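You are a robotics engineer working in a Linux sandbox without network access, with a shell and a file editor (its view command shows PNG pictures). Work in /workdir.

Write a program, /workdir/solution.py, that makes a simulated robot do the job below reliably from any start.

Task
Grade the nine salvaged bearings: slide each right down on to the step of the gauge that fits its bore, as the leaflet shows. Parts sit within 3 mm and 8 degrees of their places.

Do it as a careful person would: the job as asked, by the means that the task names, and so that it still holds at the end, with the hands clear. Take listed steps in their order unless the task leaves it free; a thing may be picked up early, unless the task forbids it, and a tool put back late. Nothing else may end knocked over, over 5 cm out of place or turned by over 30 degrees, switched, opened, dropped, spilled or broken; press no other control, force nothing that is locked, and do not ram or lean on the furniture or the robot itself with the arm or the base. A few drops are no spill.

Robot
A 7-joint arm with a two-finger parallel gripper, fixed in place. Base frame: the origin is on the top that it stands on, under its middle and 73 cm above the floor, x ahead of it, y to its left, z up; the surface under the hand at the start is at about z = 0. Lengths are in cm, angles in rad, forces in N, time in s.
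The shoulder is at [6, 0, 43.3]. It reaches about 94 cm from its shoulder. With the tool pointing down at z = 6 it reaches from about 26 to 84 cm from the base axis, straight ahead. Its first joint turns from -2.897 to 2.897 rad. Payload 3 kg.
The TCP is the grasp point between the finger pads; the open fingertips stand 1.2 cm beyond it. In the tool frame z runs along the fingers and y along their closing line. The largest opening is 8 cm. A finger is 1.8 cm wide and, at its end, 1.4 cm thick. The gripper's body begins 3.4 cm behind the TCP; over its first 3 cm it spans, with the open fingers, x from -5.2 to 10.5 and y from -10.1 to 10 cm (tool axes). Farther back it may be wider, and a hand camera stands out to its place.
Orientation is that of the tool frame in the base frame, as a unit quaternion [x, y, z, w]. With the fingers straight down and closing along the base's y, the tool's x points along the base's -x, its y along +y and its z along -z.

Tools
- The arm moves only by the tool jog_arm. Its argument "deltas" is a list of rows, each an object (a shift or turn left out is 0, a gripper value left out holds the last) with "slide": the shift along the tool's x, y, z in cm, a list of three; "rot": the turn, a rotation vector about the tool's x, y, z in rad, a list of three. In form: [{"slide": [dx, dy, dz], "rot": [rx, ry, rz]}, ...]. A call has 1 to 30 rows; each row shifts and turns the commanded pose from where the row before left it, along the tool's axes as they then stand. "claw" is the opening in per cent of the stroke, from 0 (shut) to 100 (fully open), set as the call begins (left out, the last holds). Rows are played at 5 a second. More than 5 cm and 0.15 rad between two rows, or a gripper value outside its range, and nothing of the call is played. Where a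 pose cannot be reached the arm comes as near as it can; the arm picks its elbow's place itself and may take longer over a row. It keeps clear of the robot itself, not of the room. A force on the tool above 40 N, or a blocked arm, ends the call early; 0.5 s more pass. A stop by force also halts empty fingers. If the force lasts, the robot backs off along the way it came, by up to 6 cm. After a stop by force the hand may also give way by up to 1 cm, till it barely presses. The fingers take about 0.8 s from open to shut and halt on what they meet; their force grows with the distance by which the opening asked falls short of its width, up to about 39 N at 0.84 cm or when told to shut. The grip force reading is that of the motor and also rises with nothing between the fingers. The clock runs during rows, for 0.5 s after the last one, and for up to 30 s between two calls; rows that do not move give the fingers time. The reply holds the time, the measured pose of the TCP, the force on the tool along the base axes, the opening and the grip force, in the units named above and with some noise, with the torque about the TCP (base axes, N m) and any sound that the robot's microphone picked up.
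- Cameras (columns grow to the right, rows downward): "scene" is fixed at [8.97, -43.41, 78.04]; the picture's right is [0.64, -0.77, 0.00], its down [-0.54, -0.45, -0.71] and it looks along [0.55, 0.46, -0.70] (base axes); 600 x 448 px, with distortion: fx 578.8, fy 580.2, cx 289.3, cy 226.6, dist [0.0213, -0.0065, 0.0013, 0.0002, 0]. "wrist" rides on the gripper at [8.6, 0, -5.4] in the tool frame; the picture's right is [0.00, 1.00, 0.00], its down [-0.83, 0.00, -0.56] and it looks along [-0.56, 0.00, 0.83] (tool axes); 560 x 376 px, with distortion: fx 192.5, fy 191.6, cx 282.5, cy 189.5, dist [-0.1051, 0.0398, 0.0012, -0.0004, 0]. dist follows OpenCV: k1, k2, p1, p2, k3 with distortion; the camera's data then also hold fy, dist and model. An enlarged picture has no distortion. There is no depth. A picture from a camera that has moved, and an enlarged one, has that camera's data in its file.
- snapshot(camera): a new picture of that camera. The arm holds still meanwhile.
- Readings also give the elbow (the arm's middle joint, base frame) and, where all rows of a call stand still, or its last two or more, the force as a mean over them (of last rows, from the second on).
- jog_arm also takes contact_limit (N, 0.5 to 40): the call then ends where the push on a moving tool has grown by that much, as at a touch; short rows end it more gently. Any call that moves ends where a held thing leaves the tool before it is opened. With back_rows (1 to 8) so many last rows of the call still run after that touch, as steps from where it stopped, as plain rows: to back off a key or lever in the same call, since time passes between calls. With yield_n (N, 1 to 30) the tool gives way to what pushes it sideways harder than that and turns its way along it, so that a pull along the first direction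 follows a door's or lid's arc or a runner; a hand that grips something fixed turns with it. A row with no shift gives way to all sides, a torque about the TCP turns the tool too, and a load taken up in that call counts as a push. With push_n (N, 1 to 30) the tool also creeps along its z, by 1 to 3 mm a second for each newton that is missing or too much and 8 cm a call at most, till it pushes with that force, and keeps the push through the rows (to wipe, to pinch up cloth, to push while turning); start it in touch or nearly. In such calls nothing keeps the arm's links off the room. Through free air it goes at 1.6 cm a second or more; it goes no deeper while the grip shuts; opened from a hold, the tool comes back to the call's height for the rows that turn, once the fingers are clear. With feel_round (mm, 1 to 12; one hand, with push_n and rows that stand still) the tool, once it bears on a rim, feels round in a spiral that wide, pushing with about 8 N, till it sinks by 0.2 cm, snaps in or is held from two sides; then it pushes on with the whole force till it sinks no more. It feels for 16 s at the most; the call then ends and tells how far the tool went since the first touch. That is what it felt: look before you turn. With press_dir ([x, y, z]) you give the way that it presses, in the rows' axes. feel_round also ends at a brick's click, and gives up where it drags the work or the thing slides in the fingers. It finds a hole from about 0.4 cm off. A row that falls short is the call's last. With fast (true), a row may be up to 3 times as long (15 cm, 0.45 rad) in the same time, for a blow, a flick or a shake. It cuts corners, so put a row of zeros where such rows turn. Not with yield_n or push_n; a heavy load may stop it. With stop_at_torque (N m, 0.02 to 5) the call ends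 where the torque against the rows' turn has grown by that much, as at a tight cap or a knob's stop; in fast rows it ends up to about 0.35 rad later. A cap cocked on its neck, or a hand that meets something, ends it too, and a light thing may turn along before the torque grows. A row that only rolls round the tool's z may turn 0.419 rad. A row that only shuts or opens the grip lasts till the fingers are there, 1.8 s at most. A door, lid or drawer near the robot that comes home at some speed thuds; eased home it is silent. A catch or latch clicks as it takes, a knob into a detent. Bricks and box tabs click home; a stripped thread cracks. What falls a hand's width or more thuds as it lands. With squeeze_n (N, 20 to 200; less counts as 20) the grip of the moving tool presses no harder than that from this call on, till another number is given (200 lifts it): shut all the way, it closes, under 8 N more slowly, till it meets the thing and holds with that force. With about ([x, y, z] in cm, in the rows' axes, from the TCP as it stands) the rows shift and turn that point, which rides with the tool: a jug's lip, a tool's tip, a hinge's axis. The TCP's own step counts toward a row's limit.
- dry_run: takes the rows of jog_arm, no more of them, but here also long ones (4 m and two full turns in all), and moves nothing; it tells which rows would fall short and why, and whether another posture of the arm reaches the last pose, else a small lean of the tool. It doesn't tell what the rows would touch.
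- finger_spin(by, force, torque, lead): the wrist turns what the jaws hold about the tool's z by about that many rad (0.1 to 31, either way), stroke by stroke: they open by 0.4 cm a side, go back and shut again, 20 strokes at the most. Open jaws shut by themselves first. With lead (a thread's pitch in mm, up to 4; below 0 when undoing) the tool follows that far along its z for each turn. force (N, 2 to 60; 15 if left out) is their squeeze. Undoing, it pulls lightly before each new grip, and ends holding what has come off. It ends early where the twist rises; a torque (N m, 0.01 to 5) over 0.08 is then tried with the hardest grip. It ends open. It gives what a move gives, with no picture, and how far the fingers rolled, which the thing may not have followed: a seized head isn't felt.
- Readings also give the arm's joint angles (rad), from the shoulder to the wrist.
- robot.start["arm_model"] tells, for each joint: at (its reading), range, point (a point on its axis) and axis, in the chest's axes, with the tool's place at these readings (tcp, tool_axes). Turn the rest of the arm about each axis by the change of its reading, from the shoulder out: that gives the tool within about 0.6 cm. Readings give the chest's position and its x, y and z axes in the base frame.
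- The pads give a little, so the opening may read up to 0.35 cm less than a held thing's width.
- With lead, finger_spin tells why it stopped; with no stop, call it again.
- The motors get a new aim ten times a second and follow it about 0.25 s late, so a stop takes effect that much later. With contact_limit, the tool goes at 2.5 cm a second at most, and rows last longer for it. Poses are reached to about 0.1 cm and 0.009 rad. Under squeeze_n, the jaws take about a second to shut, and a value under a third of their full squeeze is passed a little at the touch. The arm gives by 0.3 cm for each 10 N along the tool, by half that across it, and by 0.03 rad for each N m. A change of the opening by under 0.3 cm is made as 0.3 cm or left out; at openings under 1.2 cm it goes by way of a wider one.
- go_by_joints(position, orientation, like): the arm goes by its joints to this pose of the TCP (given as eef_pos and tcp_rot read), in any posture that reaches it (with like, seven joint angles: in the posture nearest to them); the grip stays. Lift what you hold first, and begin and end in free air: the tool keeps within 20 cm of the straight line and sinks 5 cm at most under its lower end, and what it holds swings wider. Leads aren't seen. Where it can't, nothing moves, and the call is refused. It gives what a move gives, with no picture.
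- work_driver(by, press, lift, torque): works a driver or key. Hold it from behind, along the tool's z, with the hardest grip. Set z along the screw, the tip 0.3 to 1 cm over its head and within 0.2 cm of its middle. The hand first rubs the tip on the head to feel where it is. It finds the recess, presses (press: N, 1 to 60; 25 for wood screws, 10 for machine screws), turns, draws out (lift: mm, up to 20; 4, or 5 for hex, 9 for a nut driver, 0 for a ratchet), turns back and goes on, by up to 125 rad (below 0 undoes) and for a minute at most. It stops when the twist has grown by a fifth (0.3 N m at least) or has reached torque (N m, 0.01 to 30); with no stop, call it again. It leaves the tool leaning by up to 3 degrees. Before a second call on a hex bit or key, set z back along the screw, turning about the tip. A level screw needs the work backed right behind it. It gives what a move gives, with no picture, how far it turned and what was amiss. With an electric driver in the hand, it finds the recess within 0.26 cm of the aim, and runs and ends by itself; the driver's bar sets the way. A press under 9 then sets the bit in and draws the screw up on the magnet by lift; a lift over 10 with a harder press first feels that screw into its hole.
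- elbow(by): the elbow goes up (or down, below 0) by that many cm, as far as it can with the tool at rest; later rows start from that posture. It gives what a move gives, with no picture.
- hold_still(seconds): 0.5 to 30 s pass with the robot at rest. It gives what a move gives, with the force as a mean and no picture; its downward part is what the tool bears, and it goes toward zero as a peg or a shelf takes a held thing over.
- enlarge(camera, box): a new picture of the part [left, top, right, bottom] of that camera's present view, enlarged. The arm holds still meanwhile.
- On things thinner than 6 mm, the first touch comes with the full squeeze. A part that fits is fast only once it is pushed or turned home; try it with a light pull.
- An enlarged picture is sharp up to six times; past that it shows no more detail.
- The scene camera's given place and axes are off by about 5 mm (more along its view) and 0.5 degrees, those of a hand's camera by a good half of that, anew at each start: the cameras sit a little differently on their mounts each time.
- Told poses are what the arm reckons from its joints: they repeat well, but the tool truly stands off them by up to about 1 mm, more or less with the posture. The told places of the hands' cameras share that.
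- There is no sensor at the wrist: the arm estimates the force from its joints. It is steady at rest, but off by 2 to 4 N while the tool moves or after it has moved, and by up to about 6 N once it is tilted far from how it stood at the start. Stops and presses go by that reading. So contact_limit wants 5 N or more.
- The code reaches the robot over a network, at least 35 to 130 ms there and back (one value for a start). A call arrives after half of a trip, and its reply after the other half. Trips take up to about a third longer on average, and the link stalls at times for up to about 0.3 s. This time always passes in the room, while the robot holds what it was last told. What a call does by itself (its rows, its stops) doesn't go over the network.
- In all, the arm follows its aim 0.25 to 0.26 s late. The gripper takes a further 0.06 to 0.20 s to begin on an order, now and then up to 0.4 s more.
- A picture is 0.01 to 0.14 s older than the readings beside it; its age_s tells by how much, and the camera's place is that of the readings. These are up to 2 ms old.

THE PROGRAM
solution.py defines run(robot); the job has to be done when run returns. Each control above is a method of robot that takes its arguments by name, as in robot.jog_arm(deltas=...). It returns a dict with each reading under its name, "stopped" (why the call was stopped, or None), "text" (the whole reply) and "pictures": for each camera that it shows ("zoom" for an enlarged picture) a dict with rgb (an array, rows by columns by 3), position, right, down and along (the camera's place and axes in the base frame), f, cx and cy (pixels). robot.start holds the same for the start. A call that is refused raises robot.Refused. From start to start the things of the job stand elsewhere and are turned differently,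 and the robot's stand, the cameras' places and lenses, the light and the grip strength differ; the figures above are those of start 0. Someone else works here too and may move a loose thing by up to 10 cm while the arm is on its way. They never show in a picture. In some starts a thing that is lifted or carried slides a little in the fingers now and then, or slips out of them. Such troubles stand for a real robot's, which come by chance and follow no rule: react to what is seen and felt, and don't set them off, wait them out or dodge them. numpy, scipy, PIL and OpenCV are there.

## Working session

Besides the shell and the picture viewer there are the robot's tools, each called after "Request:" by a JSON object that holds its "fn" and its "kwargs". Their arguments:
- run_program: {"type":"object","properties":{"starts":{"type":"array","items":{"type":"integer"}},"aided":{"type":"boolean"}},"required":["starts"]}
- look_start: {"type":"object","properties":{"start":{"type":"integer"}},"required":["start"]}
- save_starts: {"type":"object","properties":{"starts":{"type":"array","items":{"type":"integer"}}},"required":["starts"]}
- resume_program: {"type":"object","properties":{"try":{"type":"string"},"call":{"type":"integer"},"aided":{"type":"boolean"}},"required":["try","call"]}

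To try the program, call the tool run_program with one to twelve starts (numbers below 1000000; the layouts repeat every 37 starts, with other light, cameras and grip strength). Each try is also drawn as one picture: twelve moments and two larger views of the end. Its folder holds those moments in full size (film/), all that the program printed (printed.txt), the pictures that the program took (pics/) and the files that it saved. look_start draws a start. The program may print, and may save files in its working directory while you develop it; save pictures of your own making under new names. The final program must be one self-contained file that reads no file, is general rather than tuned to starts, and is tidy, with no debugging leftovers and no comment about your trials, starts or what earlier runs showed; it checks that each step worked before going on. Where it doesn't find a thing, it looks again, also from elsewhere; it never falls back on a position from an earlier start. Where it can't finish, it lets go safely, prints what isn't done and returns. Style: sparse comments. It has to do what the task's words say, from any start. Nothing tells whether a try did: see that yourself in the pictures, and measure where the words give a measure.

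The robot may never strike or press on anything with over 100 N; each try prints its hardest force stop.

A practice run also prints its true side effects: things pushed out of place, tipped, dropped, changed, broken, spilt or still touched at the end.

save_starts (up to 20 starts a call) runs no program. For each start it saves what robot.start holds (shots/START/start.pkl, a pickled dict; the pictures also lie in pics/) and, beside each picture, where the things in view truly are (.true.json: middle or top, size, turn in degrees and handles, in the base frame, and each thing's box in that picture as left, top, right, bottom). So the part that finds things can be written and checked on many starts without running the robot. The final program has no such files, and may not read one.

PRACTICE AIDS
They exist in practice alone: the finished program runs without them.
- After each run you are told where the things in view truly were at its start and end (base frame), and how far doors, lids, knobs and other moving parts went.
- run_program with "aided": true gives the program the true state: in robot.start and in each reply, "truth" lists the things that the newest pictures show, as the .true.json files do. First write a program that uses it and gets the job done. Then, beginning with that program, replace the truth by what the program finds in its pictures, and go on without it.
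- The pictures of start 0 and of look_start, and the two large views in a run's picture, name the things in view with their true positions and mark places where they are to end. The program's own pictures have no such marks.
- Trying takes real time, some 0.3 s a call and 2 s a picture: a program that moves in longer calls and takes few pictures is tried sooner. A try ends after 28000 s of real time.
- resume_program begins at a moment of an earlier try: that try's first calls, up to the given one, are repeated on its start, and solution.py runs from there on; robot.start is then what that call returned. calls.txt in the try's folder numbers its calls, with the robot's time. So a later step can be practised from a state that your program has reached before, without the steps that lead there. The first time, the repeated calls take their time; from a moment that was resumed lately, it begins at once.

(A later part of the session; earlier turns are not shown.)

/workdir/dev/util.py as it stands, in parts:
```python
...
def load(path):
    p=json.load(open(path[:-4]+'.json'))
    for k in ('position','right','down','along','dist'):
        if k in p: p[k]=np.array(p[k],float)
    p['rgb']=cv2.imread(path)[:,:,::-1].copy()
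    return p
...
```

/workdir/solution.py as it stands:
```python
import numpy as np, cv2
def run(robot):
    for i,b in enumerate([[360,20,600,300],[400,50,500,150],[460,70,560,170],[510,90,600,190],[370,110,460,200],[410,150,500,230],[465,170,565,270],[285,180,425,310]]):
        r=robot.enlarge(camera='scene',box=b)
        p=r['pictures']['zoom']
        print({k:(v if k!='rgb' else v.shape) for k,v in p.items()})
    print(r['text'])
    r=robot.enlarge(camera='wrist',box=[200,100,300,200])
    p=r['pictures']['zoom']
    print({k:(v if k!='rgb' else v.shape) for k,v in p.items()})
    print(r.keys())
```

View /tmp/m.png

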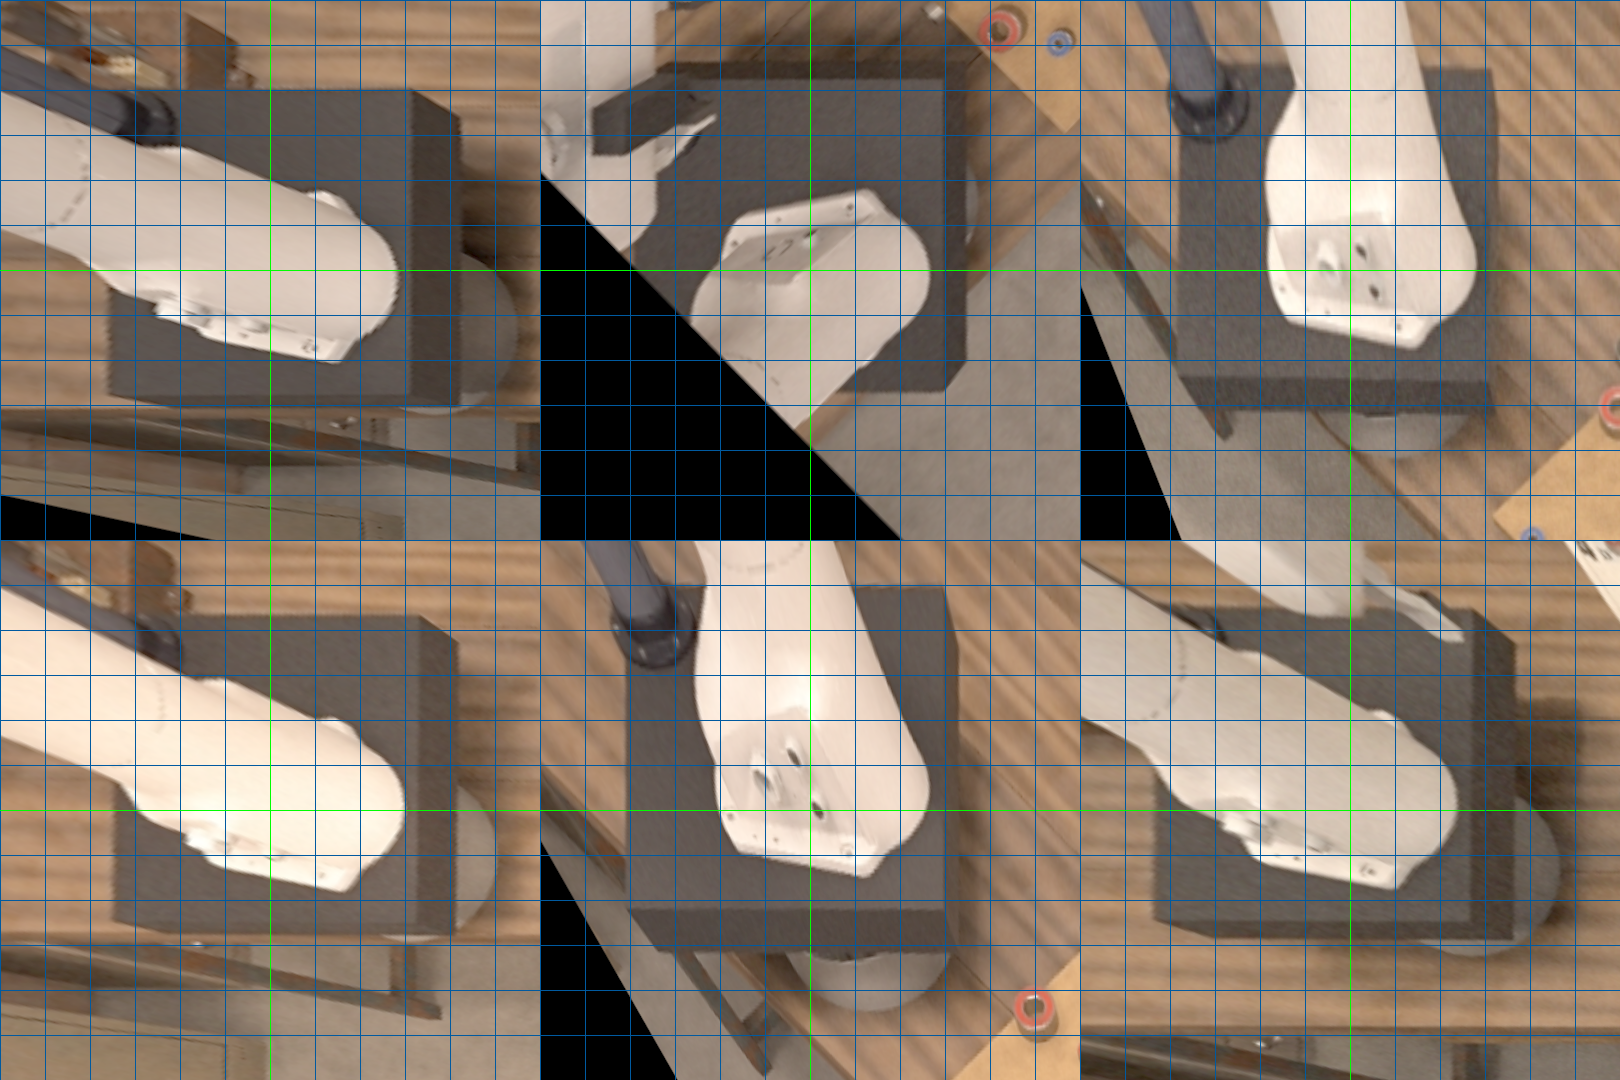

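```bash
cd /workdir; cat > dev/base.py <<'E'
import numpy as np, cv2, pickle
from scipy.spatial.transform import Rotation as Rot
DOWN=np.diag([-1.,1,-1])
def Rz(a): return Rot.from_rotvec([0,0,a]).as_matrix()
def Ry(a): return Rot.from_rotvec([0,a,0]).as_matrix()
def Rx(a): return Rot.from_rotvec([a,0,0]).as_matrix()
def proj(p,X):
    X=np.asarray(X,float)-p['position']
    z=X@p['along']; x=X@p['right']/z; y=X@p['down']/z
    if 'dist' in p:
        k1,k2,p1,p2,k3=p['dist']; r=x*x+y*y; g=1+r*(k1+r*(k2+r*k3))
        x,y=x*g+2*p1*x*y+p2*(r+2*x*x), y*g+p1*(r+2*y*y)+2*p2*x*y
    return np.stack([p['f']*x+p['cx'],p.get('fy',p['f'])*y+p['cy']],-1)
class Arm:
    def __init__(s,robot):
        s.r=robot; s.take(robot.start); s.cams=dict(robot.start['pictures']); s.log=[]
        w=s.cams.get('wrist')
        if w is not None:
            s.cp=s.R.T@(w['position']-s.p); s.cR=s.R.T@np.stack([w['right'],w['down'],w['along']],1)
    def take(s,r):
        s.last=r; s.p=np.array(r['eef_pos'],float); s.R=Rot.from_quat(r['tcp_rot']).as_matrix(); return r
    def rows(s,p,R,step=4.5,turn=0.14,p0=None,R0=None):
        p0=s.p if p0 is None else p0; R0=s.R if R0 is None else R0
        rv=Rot.from_matrix(R0.T@R).as_rotvec(); d=np.asarray(p)-p0
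        n=int(max(1,np.ceil(np.linalg.norm(d)/step),np.ceil(np.linalg.norm(rv)/turn)))
        return [{'slide':[float(v) for v in (R0@Rot.from_rotvec(rv*i/n).as_matrix()).T@d/n],'rot':[float(v) for v in rv/n]} for i in range(n)]
    def go(s,p,R,step=4.5,quiet=False,**k):
        rows=s.rows(p,R,step)
        for i in range(0,len(rows),30): r=s.take(s.r.jog_arm(deltas=rows[i:i+30],**k))
        if not quiet: print('go',np.round(p,2),'err',np.round(s.p-p,3),np.round(Rot.from_matrix(R.T@s.R).as_rotvec(),4),'F',r['force'],'w',r['width'],r['stopped'],list(r.get('pictures',{})))
        return r
    def wcam(s):
        c=dict(s.cams['wrist']); M=s.R@s.cR
        c.update(position=s.p+s.R@s.cp,right=M[:,0],down=M[:,1],along=M[:,2]); return c
    def zoom(s,cam,X,rad,tag=''):
        c=s.wcam() if cam=='wrist' else s.cams['scene']
        uv=proj(c,X); h=c['f']*rad/((np.asarray(X)-c['position'])@c['along'])
        H,W=c['rgb'].shape[:2]
        box=[int(max(0,uv[0]-h*W/H)),int(max(0,uv[1]-h)),int(min(W,uv[0]+h*W/H)),int(min(H,uv[1]+h))]
        r=s.r.enlarge(camera=cam,box=box); z=r['pictures']['zoom']
        s.log.append(dict(tag=tag,p=s.p,R=s.R,pic=z,q=s.last['joint angles'],w=s.last['width'],truth=r.get('truth'),box=box)); return z
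    def save(s): pickle.dump(s.log,open('log.pkl','wb'))
E
cat dev/base.py > solution.py; cat >> solution.py <<'E'
def run(robot):
    a=Arm(robot)
    print(a.cp,a.cR)
    r=a.go([50,-5,20],DOWN); print(r['text'])
    r=a.go([50,-5,20],DOWN)
    r=a.take(robot.jog_arm(deltas=[{}])); print(a.p)
    a.zoom('scene',a.p+[0,0,8],16,'hand')
    a.go([50,-5,20],Rz(-0.7)@DOWN)
    a.zoom('scene',a.p+[0,0,8],16,'hand')
    a.zoom('scene',a.p+[0,0,2],6,'hand')
    a.go([50,-5,20],Rz(0.87)@DOWN)
    a.zoom('scene',a.p+[0,0,8],16,'hand')
    a.zoom('scene',a.p+[0,0,2],6,'hand')
    for x in (50,58,66):
        a.go([x,8,14],Rz(np.pi/2)@DOWN)
        a.zoom('wrist',[x,8,6],5,'post')
    robot.snapshot(camera='wrist')
    a.go([58,8,14],DOWN)
    robot.snapshot(camera='wrist')
    a.zoom('wrist',[58,8,6],5,'post')
    a.go([44,11.1,12],DOWN)
    a.zoom('wrist',[40.3,11.1,2],3,'b')
    a.go([40.3,11.1,8],DOWN)
    a.zoom('wrist',[40.3,11.1,2],3,'b')
    a.go([50,-5,20],DOWN)
    for tgt in ([20.5,0,2],[89.8,8.6,2]):
        r=robot.dry_run(deltas=a.rows(tgt,DOWN)); print(r['text'], r.keys())
    a.save()
E
```

```text
(no output)
```

Request:
{"fn": "run_program", "kwargs": {"starts": [0], "aided": true}}

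```text
start 0: the program ran to its end; ended at 21 s after 27 calls; force stops 0; side effects: none; picture: runs/004_start0/film.png
truly, at the start (base frame, cm): large black bearing middle [79.2, 17.6, 1.9], turned 161.0 degrees; medium red bearing middle [84.5, 4.5, 1.8], turned 0.0 degrees; small blue bearing middle [41.2, -0.8, 1.7], turned 36.0 degrees; large red bearing middle [31.4, 1.4, 2.0], turned -26.0 degrees; medium blue bearing middle [40.3, 11.1, 1.8], turned 164.0 degrees; small black bearing middle [74.2, 2.1, 1.7], turned 151.0 degrees; large blue bearing middle [72.4, -8.2, 1.9], turned 20.0 degrees; medium black bearing middle [27.7, 12.0, 1.8], turned 75.0 degrees; small red bearing middle [40.5, 4.5, 1.6], turned 0.0 degrees; bearing gauge middle [58.0, 6.5, 5.3], turned 0.0 degrees; leaflet middle [53.0, 34.2, 13.3], turned -6.0 degrees; bearing board middle [58.0, 5.0, 0.6], turned 0.0 degrees
truly, at the end (base frame, cm): medium red bearing middle [84.5, 4.5, 1.8], turned 0.0 degrees; small blue bearing middle [41.2, -0.8, 1.7], turned 36.0 degrees; large red bearing middle [31.4, 1.4, 2.0], turned -26.0 degrees; medium blue bearing middle [40.3, 11.1, 1.8], turned 164.0 degrees; small black bearing middle [74.2, 2.1, 1.7], turned 151.0 degrees; large blue bearing middle [72.4, -8.2, 1.9], turned 20.0 degrees; medium black bearing middle [27.7, 12.0, 1.8], turned 75.0 degrees; small red bearing middle [40.5, 4.5, 1.6], turned 0.0 degrees; bearing gauge middle [58.0, 6.5, 5.3], turned 0.0 degrees; bearing board middle [58.0, 5.0, 0.6], turned 0.0 degrees; leaflet middle [53.0, 34.2, 13.3], turned -6.0 degrees
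[ 8.63 -0.07 -5.39] [[-5.000e-04 -8.269e-01 -5.624e-01]
 [ 1.000e+00 -1.100e-03  7.000e-04]
 [-1.100e-03 -5.624e-01  8.269e-01]]
go [50 -5 20] err [ 0.01 -0.03  0.02] [-0.002  0.     0.   ] F [-0.5, 1.0, 0.7] w 8.0 None []
time_s: 1.6
eef_pos: [50.01, -5.03, 20.02]
tcp_rot: [0.0, 1.0, 0.001, 0.0]
force: [-0.5, 1.0, 0.7]
ft_torque: [-0.13, 0.08, -0.01]
width: 8.0
grasp_force: 0.0
joint angles: [0.003, 0.166, -0.11, 2.588, 0.054, 0.389, -0.154]
elbow: [19.3, -0.79, 73.11]
joints allow a turn about the tool's z of: [2.967, -3.665]
chest position: [-0.0, -0.02, 43.29]
chest axes: [[1.0, -0.0001, 0.0], [0.0001, 1.0, 0.0], [0.0, 0.0, 1.0]]
go [50 -5 20] err [-0.01 -0.02  0.02] [0. 0. 0.] F [0.0, 1.4, 0.5] w 8.0 None []
[49.99 -5.02 20.02]
go [50 -5 20] err [0.   0.02 0.02] [-0.0007 -0.0019  0.0004] F [-0.7, 0.6, 0.8] w 8.0 None []
go [50 -5 20] err [ 0.03  0.04 -0.03] [-0.0008  0.0018 -0.0036] F [-0.7, 1.6, 0.6] w 8.0 None []
go [50  8 14] err [-0.06  0.06  0.04] [0.0014 0.0071 0.0028] F [-0.6, 0.3, 0.8] w 8.0 None []
go [58  8 14] err [ 0.05 -0.06 -0.05] [-0.0099 -0.0014 -0.0028] F [-1.2, 0.8, 0.5] w 8.0 None []
go [66  8 14] err [0.03 0.08 0.06] [ 0.0014 -0.0014  0.0057] F [-0.6, 0.4, 0.7] w 8.0 None []
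go [58  8 14] err [-0.01 -0.04  0.03] [ 0.    -0.01  -0.002] F [-1.5, 1.3, 3.1] w 8.0 None []
go [44.  11.1 12. ] err [ 0.14 -0.06  0.05] [-0.002  0.    -0.004] F [-1.2, -0.1, 0.3] w 8.0 None []
go [40.3 11.1  8. ] err [-0.15 -0.04 -0.03] [-0.002  0.    -0.004] F [-0.6, -0.2, 0.4] w 8.0 None []
go [50 -5 20] err [-0.1   0.14  0.01] [-0.002  0.     0.006] F [0.8, 0.3, 1.1] w 8.0 None []
would fall short: row 7, 8 (row 7: joint 4, 6 at its end (1 is at the shoulder); short by 3.4 cm and 0.0 rad; no clear posture reaches the last pose from here) dict_keys(['stopped', 'text', 'would fall short', 'truth', 'pictures'])
would fall short: row 10, 11 (row 10: the arm is stretched; short by 2.3 cm and 0.0 rad; no clear posture reaches the last pose from here) dict_keys(['stopped', 'text', 'would fall short', 'truth', 'pictures'])
```

```bash
cd /workdir; ls runs/004_start0 runs/004_start0/pics; cat > dev/mont.py <<'E'
import sys,cv2,numpy as np
def mont(files,out,cols=3,w=600,h=448):
    ims=[]
    for f in files:
        i=cv2.imread(f) if isinstance(f,str) else f
        s=min(w/i.shape[1],h/i.shape[0]); i=cv2.resize(i,None,fx=s,fy=s,interpolation=cv2.INTER_AREA if s<1 else cv2.INTER_CUBIC)
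        c=np.zeros((h,w,3),np.uint8); c[:i.shape[0],:i.shape[1]]=i[:h,:w]
        if isinstance(f,str): cv2.putText(c,f.split('/')[-1][:-4],(3,14),0,0.45,(0,255,0),1)
        ims.append(c)
    while len(ims)%cols: ims.append(np.zeros((h,w,3),np.uint8))
    cv2.imwrite(out,np.vstack([np.hstack(ims[i:i+cols]) for i in range(0,len(ims),cols)]))
if __name__=='__main__':
    cols,w,h=map(int,sys.argv[2].split(','))
    mont(sys.argv[3:],sys.argv[1],cols,w,h)
E
python3 dev/mont.py /tmp/m.png 3,600,448 $(ls runs/004_start0/pics/*.png | tail -n +3 | head -5);  python3 dev/mont.py /tmp/m2.png 3,560,376 $(ls runs/004_start0/pics/*.png | tail -n +8)
```

```text
runs/004_start0:
calls.txt
film
film.png
log.pkl
pics
printed.txt
solution.py

runs/004_start0/pics:
000_scene.json
000_scene.png
000_wrist.json
000_wrist.png
004_zoom.json
004_zoom.png
006_zoom.json
006_zoom.png
007_zoom.json
007_zoom.png
010_zoom.json
010_zoom.png
011_zoom.json
011_zoom.png
013_zoom.json
013_zoom.png
015_zoom.json
015_zoom.png
017_zoom.json
017_zoom.png
018_wrist.json
018_wrist.png
021_wrist.json
021_wrist.png
022_zoom.json
022_zoom.png
024_zoom.json
024_zoom.png
026_zoom.json
026_zoom.png
```

View /tmp/m.png

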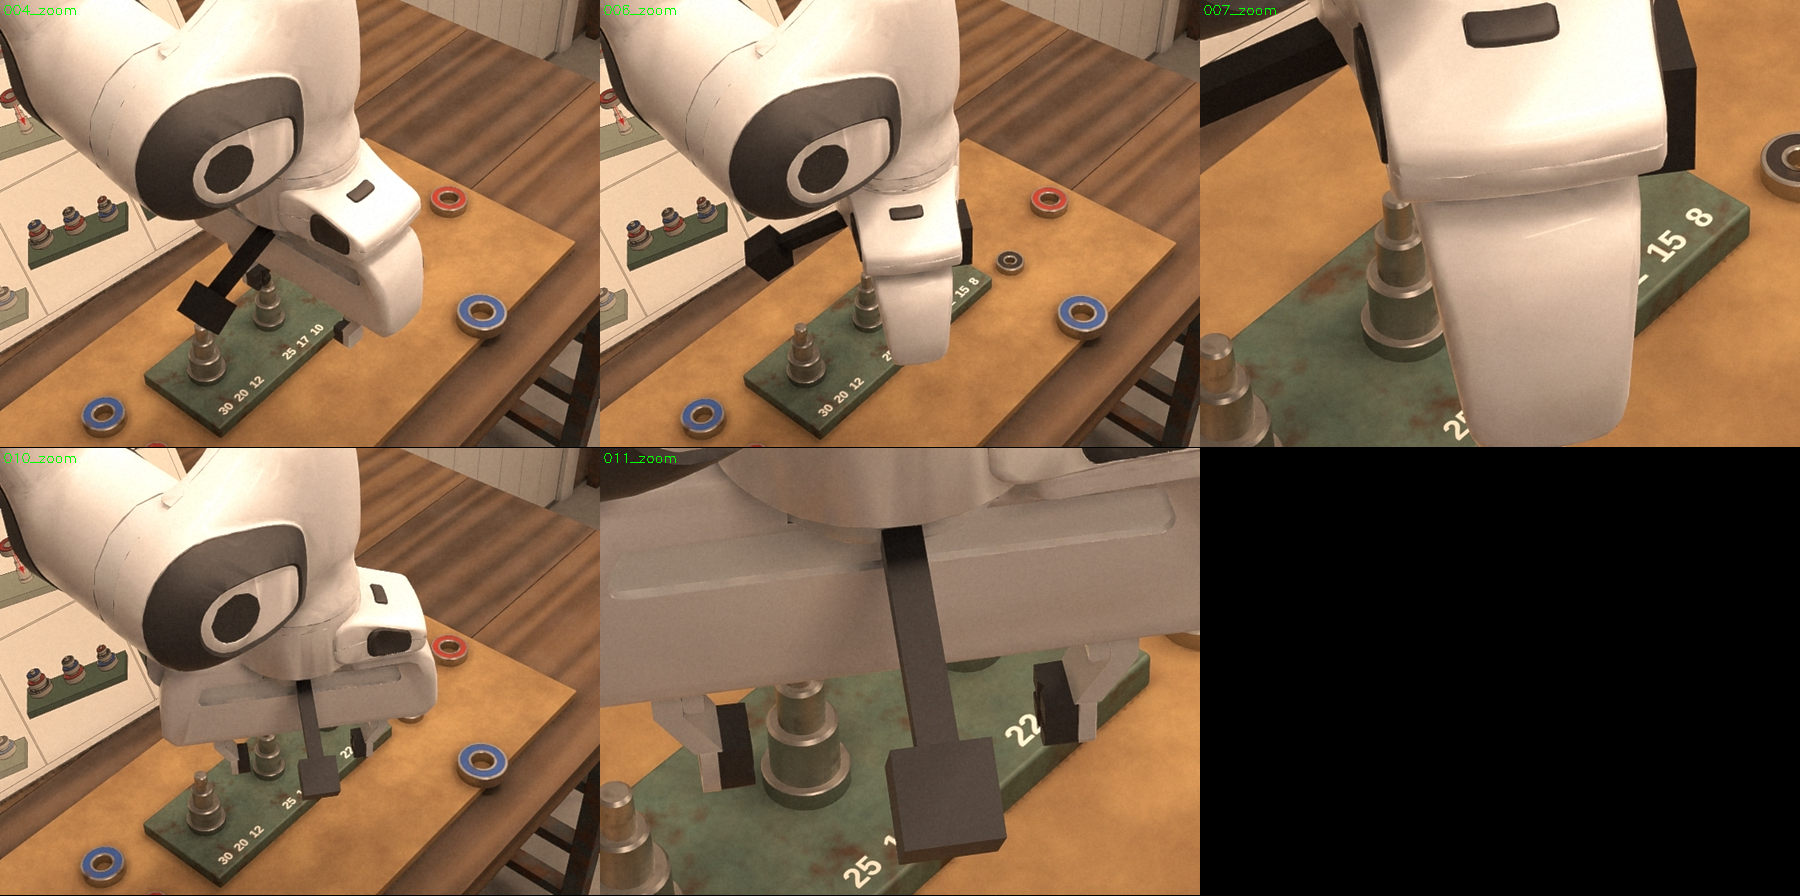

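View /tmp/m2.png

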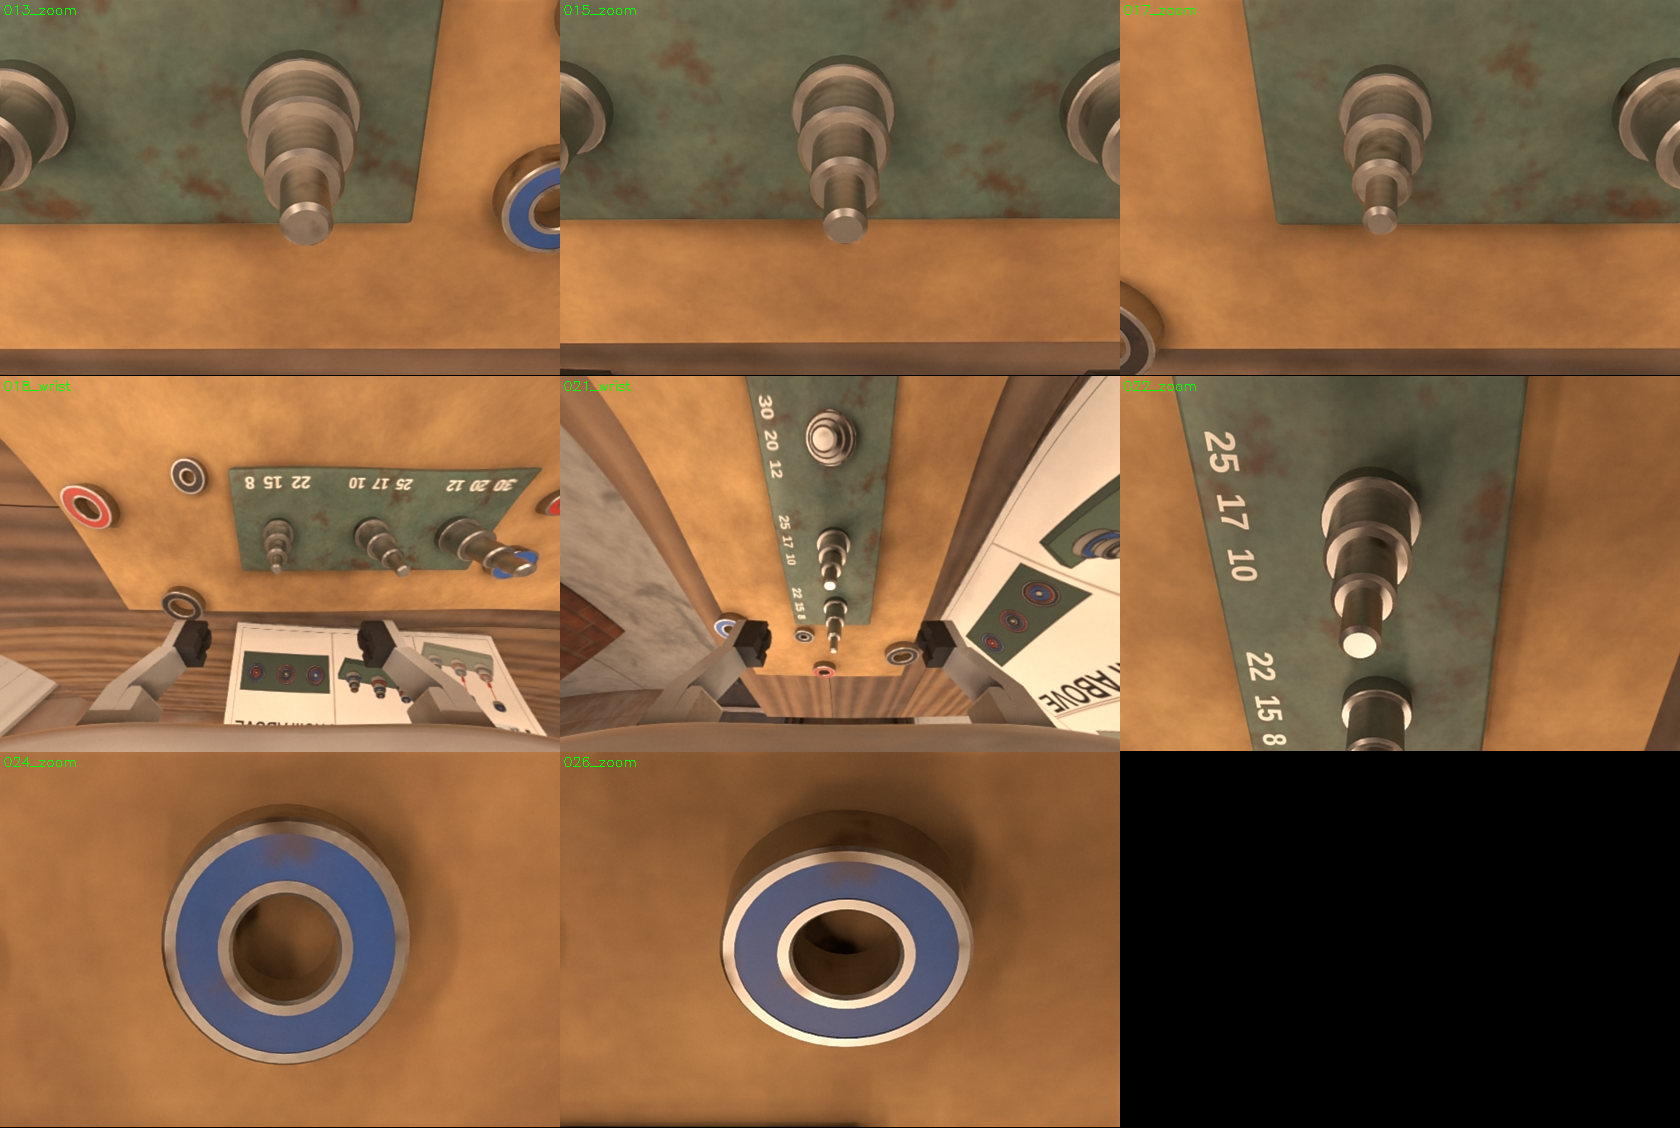

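```bash
cd /workdir; cat dev/base.py > solution.py; cat >> solution.py <<'E'
def look(a,X,dist,yaw,tilt,rad,tag):
    R=Rz(yaw)@Ry(tilt)@DOWN
    c=np.asarray(X)-dist*(R@a.cR[:,2])
    p=c-R@a.cp
    a.go(p,R,quiet=True); a.take(a.r.jog_arm(deltas=[{},{}]))
    a.zoom('wrist',X,rad,tag)
def run(robot):
    a=Arm(robot)
    # commanded-pose test
    pc,Rc=a.p.copy(),a.R.copy()
    rng=np.random.default_rng(0)
    for i in range(8):
        p=np.array([55,0,22])+rng.uniform(-6,6,3); R=Rz(rng.uniform(-.5,.5))@DOWN
        a.take(robot.jog_arm(deltas=a.rows(p,R,p0=pc,R0=Rc))); pc,Rc=p,R
        e1=a.p-p; r1=Rot.from_matrix(R.T@a.R).as_rotvec()
        a.take(robot.jog_arm(deltas=[{}]*3))
        print(np.round(e1,2),np.round(r1,3),np.round(a.p-p,2),np.round(Rot.from_matrix(R.T@a.R).as_rotvec(),3),a.last['force'])
    for i in range(6):
        p=pc+[0.03,0,0]
        a.take(robot.jog_arm(deltas=a.rows(p,Rc,p0=pc,R0=Rc))); pc=p
        print('small',np.round(a.p-p,2),a.last['force'])
    for yaw,tilt in ((0,0),(0,.55),(1.57,0),(1.57,.55),(1.57,-.5),(0.8,0)):
        for x in (50,58,66):
            if yaw==0 and tilt==0 and x>50: d=15
            else: d=15
            if tilt<0: 
                R=Rz(yaw)@Ry(tilt)@DOWN
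                a.go([x,-4,14],R); a.take(a.r.jog_arm(deltas=[{},{}])); a.zoom('wrist',[x,8,6],4.2,'post%d'%x)
            else: look(a,[x,8,6],17,yaw,tilt,4,'post%d'%x)
    T={t['name']:t for t in robot.start['truth']}
    for n,t in T.items():
        if n.endswith('bearing'):
            c=np.array(t['centre'])+[0,0,t['size'][2]/2]
            a.go([c[0] if 35<c[0]<75 else 55,c[1],18],DOWN,quiet=True)
            look(a,c,15,0,0.3 if c[0]<60 else 0,t['size'][0]*0.6,n)
    a.save()
E
```

```text
(no output)
```

Request:
{"fn": "run_program", "kwargs": {"starts": [0], "aided": true}}

```text
start 0: the program ran to its end; ended at 104 s after 112 calls; force stops 0; side effects: none; picture: runs/005_start0/film.png
truly, at the start (base frame, cm): large black bearing middle [79.2, 17.6, 1.9], turned 161.0 degrees; medium red bearing middle [84.5, 4.5, 1.8], turned 0.0 degrees; small blue bearing middle [41.2, -0.8, 1.7], turned 36.0 degrees; large red bearing middle [31.4, 1.4, 2.0], turned -26.0 degrees; medium blue bearing middle [40.3, 11.1, 1.8], turned 164.0 degrees; small black bearing middle [74.2, 2.1, 1.7], turned 151.0 degrees; large blue bearing middle [72.4, -8.2, 1.9], turned 20.0 degrees; medium black bearing middle [27.7, 12.0, 1.8], turned 75.0 degrees; small red bearing middle [40.5, 4.5, 1.6], turned 0.0 degrees; bearing gauge middle [58.0, 6.5, 5.3], turned 0.0 degrees; leaflet middle [53.0, 34.2, 13.3], turned -6.0 degrees; bearing board middle [58.0, 5.0, 0.6], turned 0.0 degrees
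truly, at the end (base frame, cm): large black bearing middle [79.2, 17.6, 1.9], turned 161.0 degrees; medium red bearing middle [84.5, 4.5, 1.8], turned 0.0 degrees; small blue bearing middle [41.2, -0.8, 1.7], turned 36.0 degrees; large red bearing middle [31.4, 1.4, 2.0], turned -26.0 degrees; medium blue bearing middle [40.3, 11.1, 1.8], turned 164.0 degrees; small black bearing middle [74.2, 2.1, 1.7], turned 151.0 degrees; large blue bearing middle [72.4, -8.2, 1.9], turned 20.0 degrees; medium black bearing middle [27.7, 12.0, 1.8], turned 75.0 degrees; small red bearing middle [40.5, 4.5, 1.6], turned 0.0 degrees; bearing gauge middle [58.0, 6.5, 5.3], turned 0.0 degrees; bearing board middle [58.0, 5.0, 0.6], turned 0.0 degrees; leaflet middle [53.0, 34.2, 13.3], turned -6.0 degrees
[0.04 0.05 0.07] [-0.002 -0.001  0.003] [0.01 0.   0.05] [-0.001 -0.006 -0.001] [-0.1, 1.9, 0.5]
[-0.02  0.02  0.09] [0.002 0.    0.001] [-0.03  0.03  0.07] [ 0.002 -0.002  0.005] [-0.5, 0.3, 0.9]
[0.02 0.01 0.03] [ 0.004 -0.001  0.002] [0.04 0.02 0.02] [ 0.004 -0.001 -0.002] [-0.4, 1.5, 0.4]
[ 0.04 -0.01  0.06] [-0.004  0.003 -0.001] [-0.01  0.02  0.04] [-0.    -0.002  0.001] [-0.5, 1.7, 0.4]
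[0.   0.06 0.08] [0.    0.002 0.001] [-0.01  0.05  0.08] [0.    0.    0.005] [-0.6, 0.3, 0.3]
[-0.03  0.09  0.03] [ 0.    -0.002 -0.003] [0.   0.09 0.03] [-0.     0.002 -0.001] [-1.8, 1.8, 3.3]
[0.03 0.01 0.06] [0.004 0.001 0.   ] [ 0.01 -0.01  0.05] [0. 0. 0.] [-1.1, 0.7, 1.2]
[ 0.02 -0.01  0.06] [0.004 0.002 0.001] [ 0.01 -0.01  0.07] [ 0.002  0.002 -0.003] [-1.1, 0.4, 0.9]
small [-0.03 -0.01  0.06] [-1.0, 0.4, 0.8]
small [-0.01  0.03  0.06] [-1.0, 0.5, 1.1]
small [-0.03  0.01  0.07] [-0.9, 0.4, 1.0]
small [-0.06  0.01  0.07] [-1.0, 0.5, 1.1]
small [-0.01  0.05  0.04] [-1.0, 0.7, 1.1]
small [0.02 0.   0.05] [-1.1, 1.2, 0.8]
go [50 -4 14] err [0.02 0.01 0.01] [ 0.0003 -0.0016 -0.0038] F [-0.5, 0.9, 0.8] w 8.0 None []
go [58 -4 14] err [ 0.01 -0.08  0.08] [ 0.0003 -0.0016  0.0079] F [-1.3, 0.5, 1.7] w 8.0 None []
go [66 -4 14] err [-0.01 -0.02  0.  ] [-0.0021  0.0042 -0.0017] F [-0.8, 0.6, 0.9] w 8.0 None []
```

```bash
cd /workdir; python3 -c "
import pickle,numpy as np
from scipy.spatial.transform import Rotation as Rot
np.set_printoptions(precision=3,suppress=True)
L=pickle.load(open('runs/005_start0/log.pkl','rb'))
for l in L[:27:2]:
    w=l['pic']; M=np.stack([w['right'],w['down'],w['along']],1)
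    print(l['tag'],l['R'].T@(w['position']-l['p']),Rot.from_matrix(l['R'].T@M).as_rotvec(),w['f'],l['box'])
for s in range(10):
    d=pickle.load(open(f'shots/{s}/start.pkl','rb')); w=d['pictures']['wrist']; R=Rot.from_quat(d['tcp_rot']).as_matrix();M=np.stack([w['right'],w['down'],w['along']],1)
    print(s,R.T@(w['position']-d['eef_pos']),Rot.from_matrix(R.T@M).as_rotvec(),w['f'],w['fy'],w['cx'],w['cy'],w['dist'],d['pictures']['scene']['f'])
"; python3 dev/mont.py /tmp/m.png 3,560,376 $(ls runs/005_start0/pics/*zoom.png | sed -n '4,6p;10,15p');  python3 dev/mont.py /tmp/m2.png 3,560,376 $(ls runs/005_start0/pics/*zoom.png | tail -n 9)
```

```text
post50 [ 8.629 -0.081 -5.387] [-0.468 -0.468  1.52 ] 776.2 [214, 143, 349, 234]
post66 [ 8.652 -0.055 -5.405] [-0.468 -0.467  1.522] 776.2 [215, 144, 350, 235]
post58 [ 8.601 -0.094 -5.41 ] [-0.466 -0.468  1.521] 783.7 [215, 145, 350, 235]
post50 [ 8.703  0.025 -5.403] [-0.469 -0.469  1.52 ] 783.7 [214, 144, 349, 234]
post66 [ 8.682  0.009 -5.392] [-0.47  -0.468  1.52 ] 775.5 [216, 143, 351, 234]
post58 [ 8.686 -0.009 -5.4  ] [-0.469 -0.468  1.521] 783.7 [214, 144, 349, 234]
post50 [ 8.694  0.012 -5.464] [-0.468 -0.469  1.521] 1029.1 [231, 174, 333, 243]
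post66 [ 8.68   0.03  -5.434] [-0.469 -0.468  1.522] 1041.6 [232, 175, 334, 243]
post58 [ 8.696 -0.072 -5.42 ] [-0.469 -0.468  1.52 ] 776.2 [215, 144, 350, 235]
large black bearing [ 8.63  -0.092 -5.42 ] [-0.468 -0.466  1.52 ] 832.0 [216, 146, 342, 231]
small blue bearing [ 8.605 -0.059 -5.414] [-0.467 -0.467  1.522] 1430.7 [246, 166, 320, 216]
medium blue bearing [ 8.604 -0.084 -5.401] [-0.469 -0.466  1.519] 1150.1 [237, 158, 329, 220]
large blue bearing [ 8.64  -0.112 -5.403] [-0.467 -0.467  1.519] 921.7 [223, 150, 338, 227]
small red bearing [ 8.623 -0.064 -5.399] [-0.469 -0.468  1.521] 1941.4 [254, 172, 309, 209]
0 [ 8.63 -0.07 -5.39] [-0.469 -0.467  1.521] 192.5 191.6 282.5 189.5 [-0.105  0.04   0.001 -0.     0.   ] 578.8
1 [ 8.67   0.083 -5.4  ] [-0.468 -0.468  1.518] 192.5 191.6 282.5 189.5 [-0.105  0.04   0.001 -0.     0.   ] 550.8
2 [ 8.58 -0.08 -5.42] [-0.466 -0.468  1.52 ] 192.5 191.6 282.5 189.5 [-0.105  0.04   0.001 -0.     0.   ] 537.4
3 [ 8.68  -0.073 -5.4  ] [-0.468 -0.467  1.521] 192.5 191.6 282.5 189.5 [-0.105  0.04   0.001 -0.     0.   ] 492.7
4 [ 8.72  -0.017 -5.41 ] [-0.467 -0.467  1.52 ] 192.5 191.6 282.5 189.5 [-0.105  0.04   0.001 -0.     0.   ] 595.8
5 [ 8.601 -0.06  -5.413] [-0.468 -0.469  1.52 ] 192.5 191.6 282.5 189.5 [-0.105  0.04   0.001 -0.     0.   ] 503.8
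6 [ 8.65   0.073 -5.42 ] [-0.468 -0.468  1.519] 192.5 191.6 282.5 189.5 [-0.105  0.04   0.001 -0.     0.   ] 589.7
7 [ 8.56  -0.071 -5.42 ] [-0.469 -0.467  1.518] 192.5 191.6 282.5 189.5 [-0.105  0.04   0.001 -0.     0.   ] 609.0
8 [ 8.58  -0.079 -5.42 ] [-0.466 -0.468  1.519] 192.5 191.6 282.5 189.5 [-0.105  0.04   0.001 -0.     0.   ] 515.5
9 [ 8.73  0.   -5.41] [-0.468 -0.47   1.52 ] 192.5 191.6 282.5 189.5 [-0.105  0.04   0.001 -0.     0.   ] 469.5
```

View /tmp/m.png

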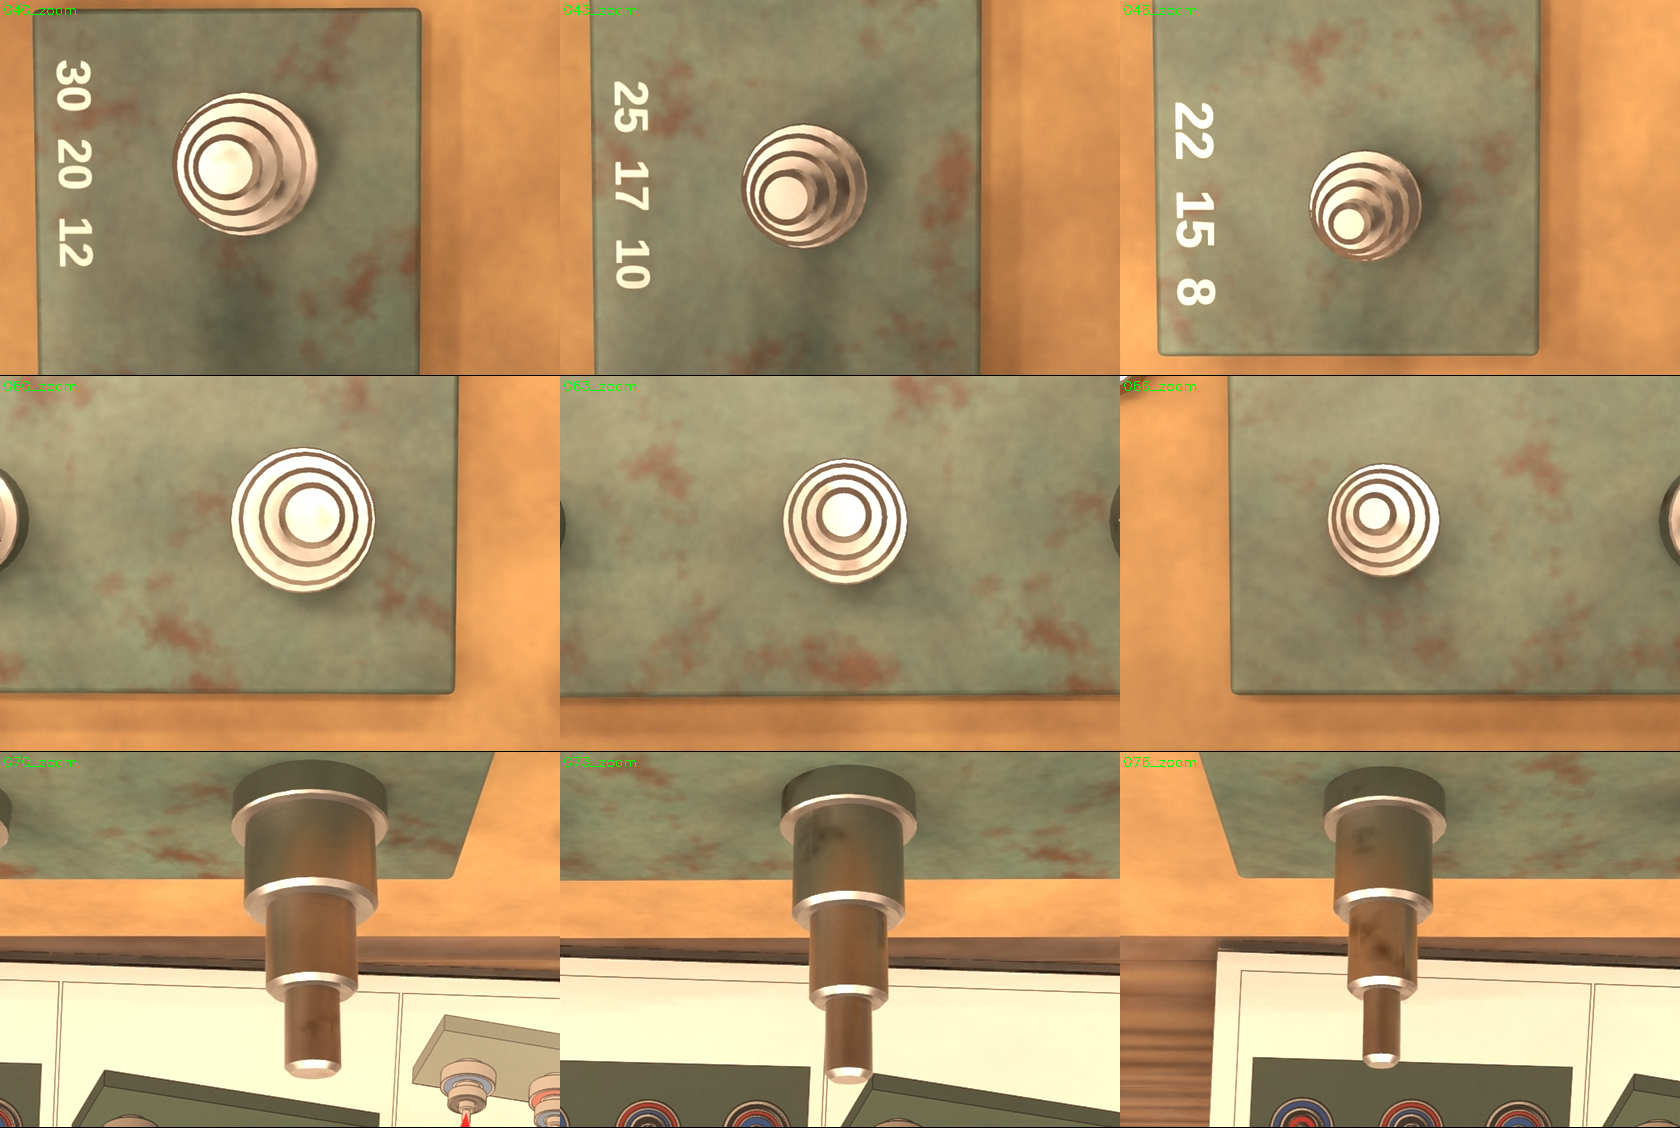

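View /tmp/m2.png

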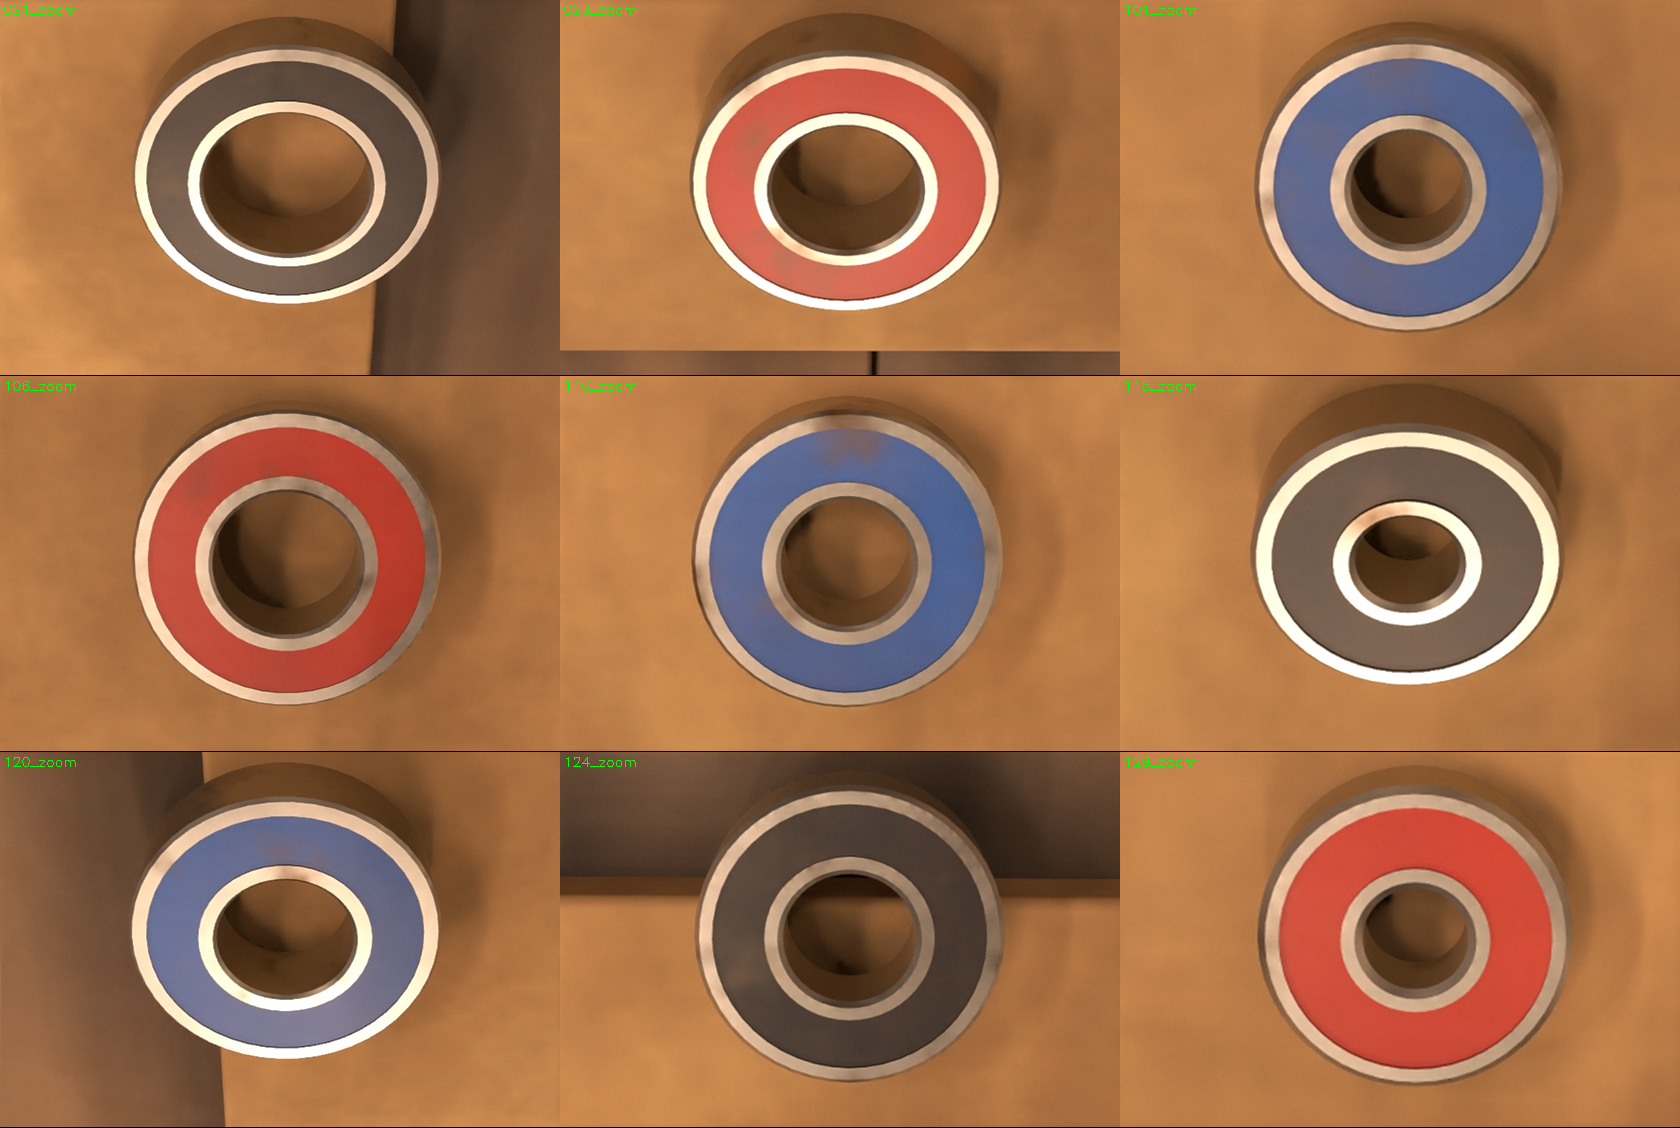

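```bash
cd /workdir; cat dev/base.py > solution.py; cat >> solution.py <<'E'
def run(robot):
    a=Arm(robot)
    cam=a.cams['scene']['position']
    p=np.array([45.,-12,32])
    v=p+[0,0,5]-cam; v/=np.linalg.norm(v)
    z=np.array([0,0,-1.]); z-=v*(z@v); z/=np.linalg.norm(z)
    for name,R in (('y',np.stack([np.cross(v,z),v,z],1)),('x',np.stack([-v,np.cross(z,-v),z],1)),('-x',np.stack([v,np.cross(z,v),z],1))):
        r=robot.go_by_joints(position=list(p),orientation=list(Rot.from_matrix(R).as_quat())); a.take(r); print(r['text'])
        a.take(robot.jog_arm(deltas=[{}]*3,claw=50))
        a.zoom('scene',a.p-4*z,9,name)
        a.zoom('scene',a.p-12*z,20,name)
    a.save()
E
```

```text
(no output)
```

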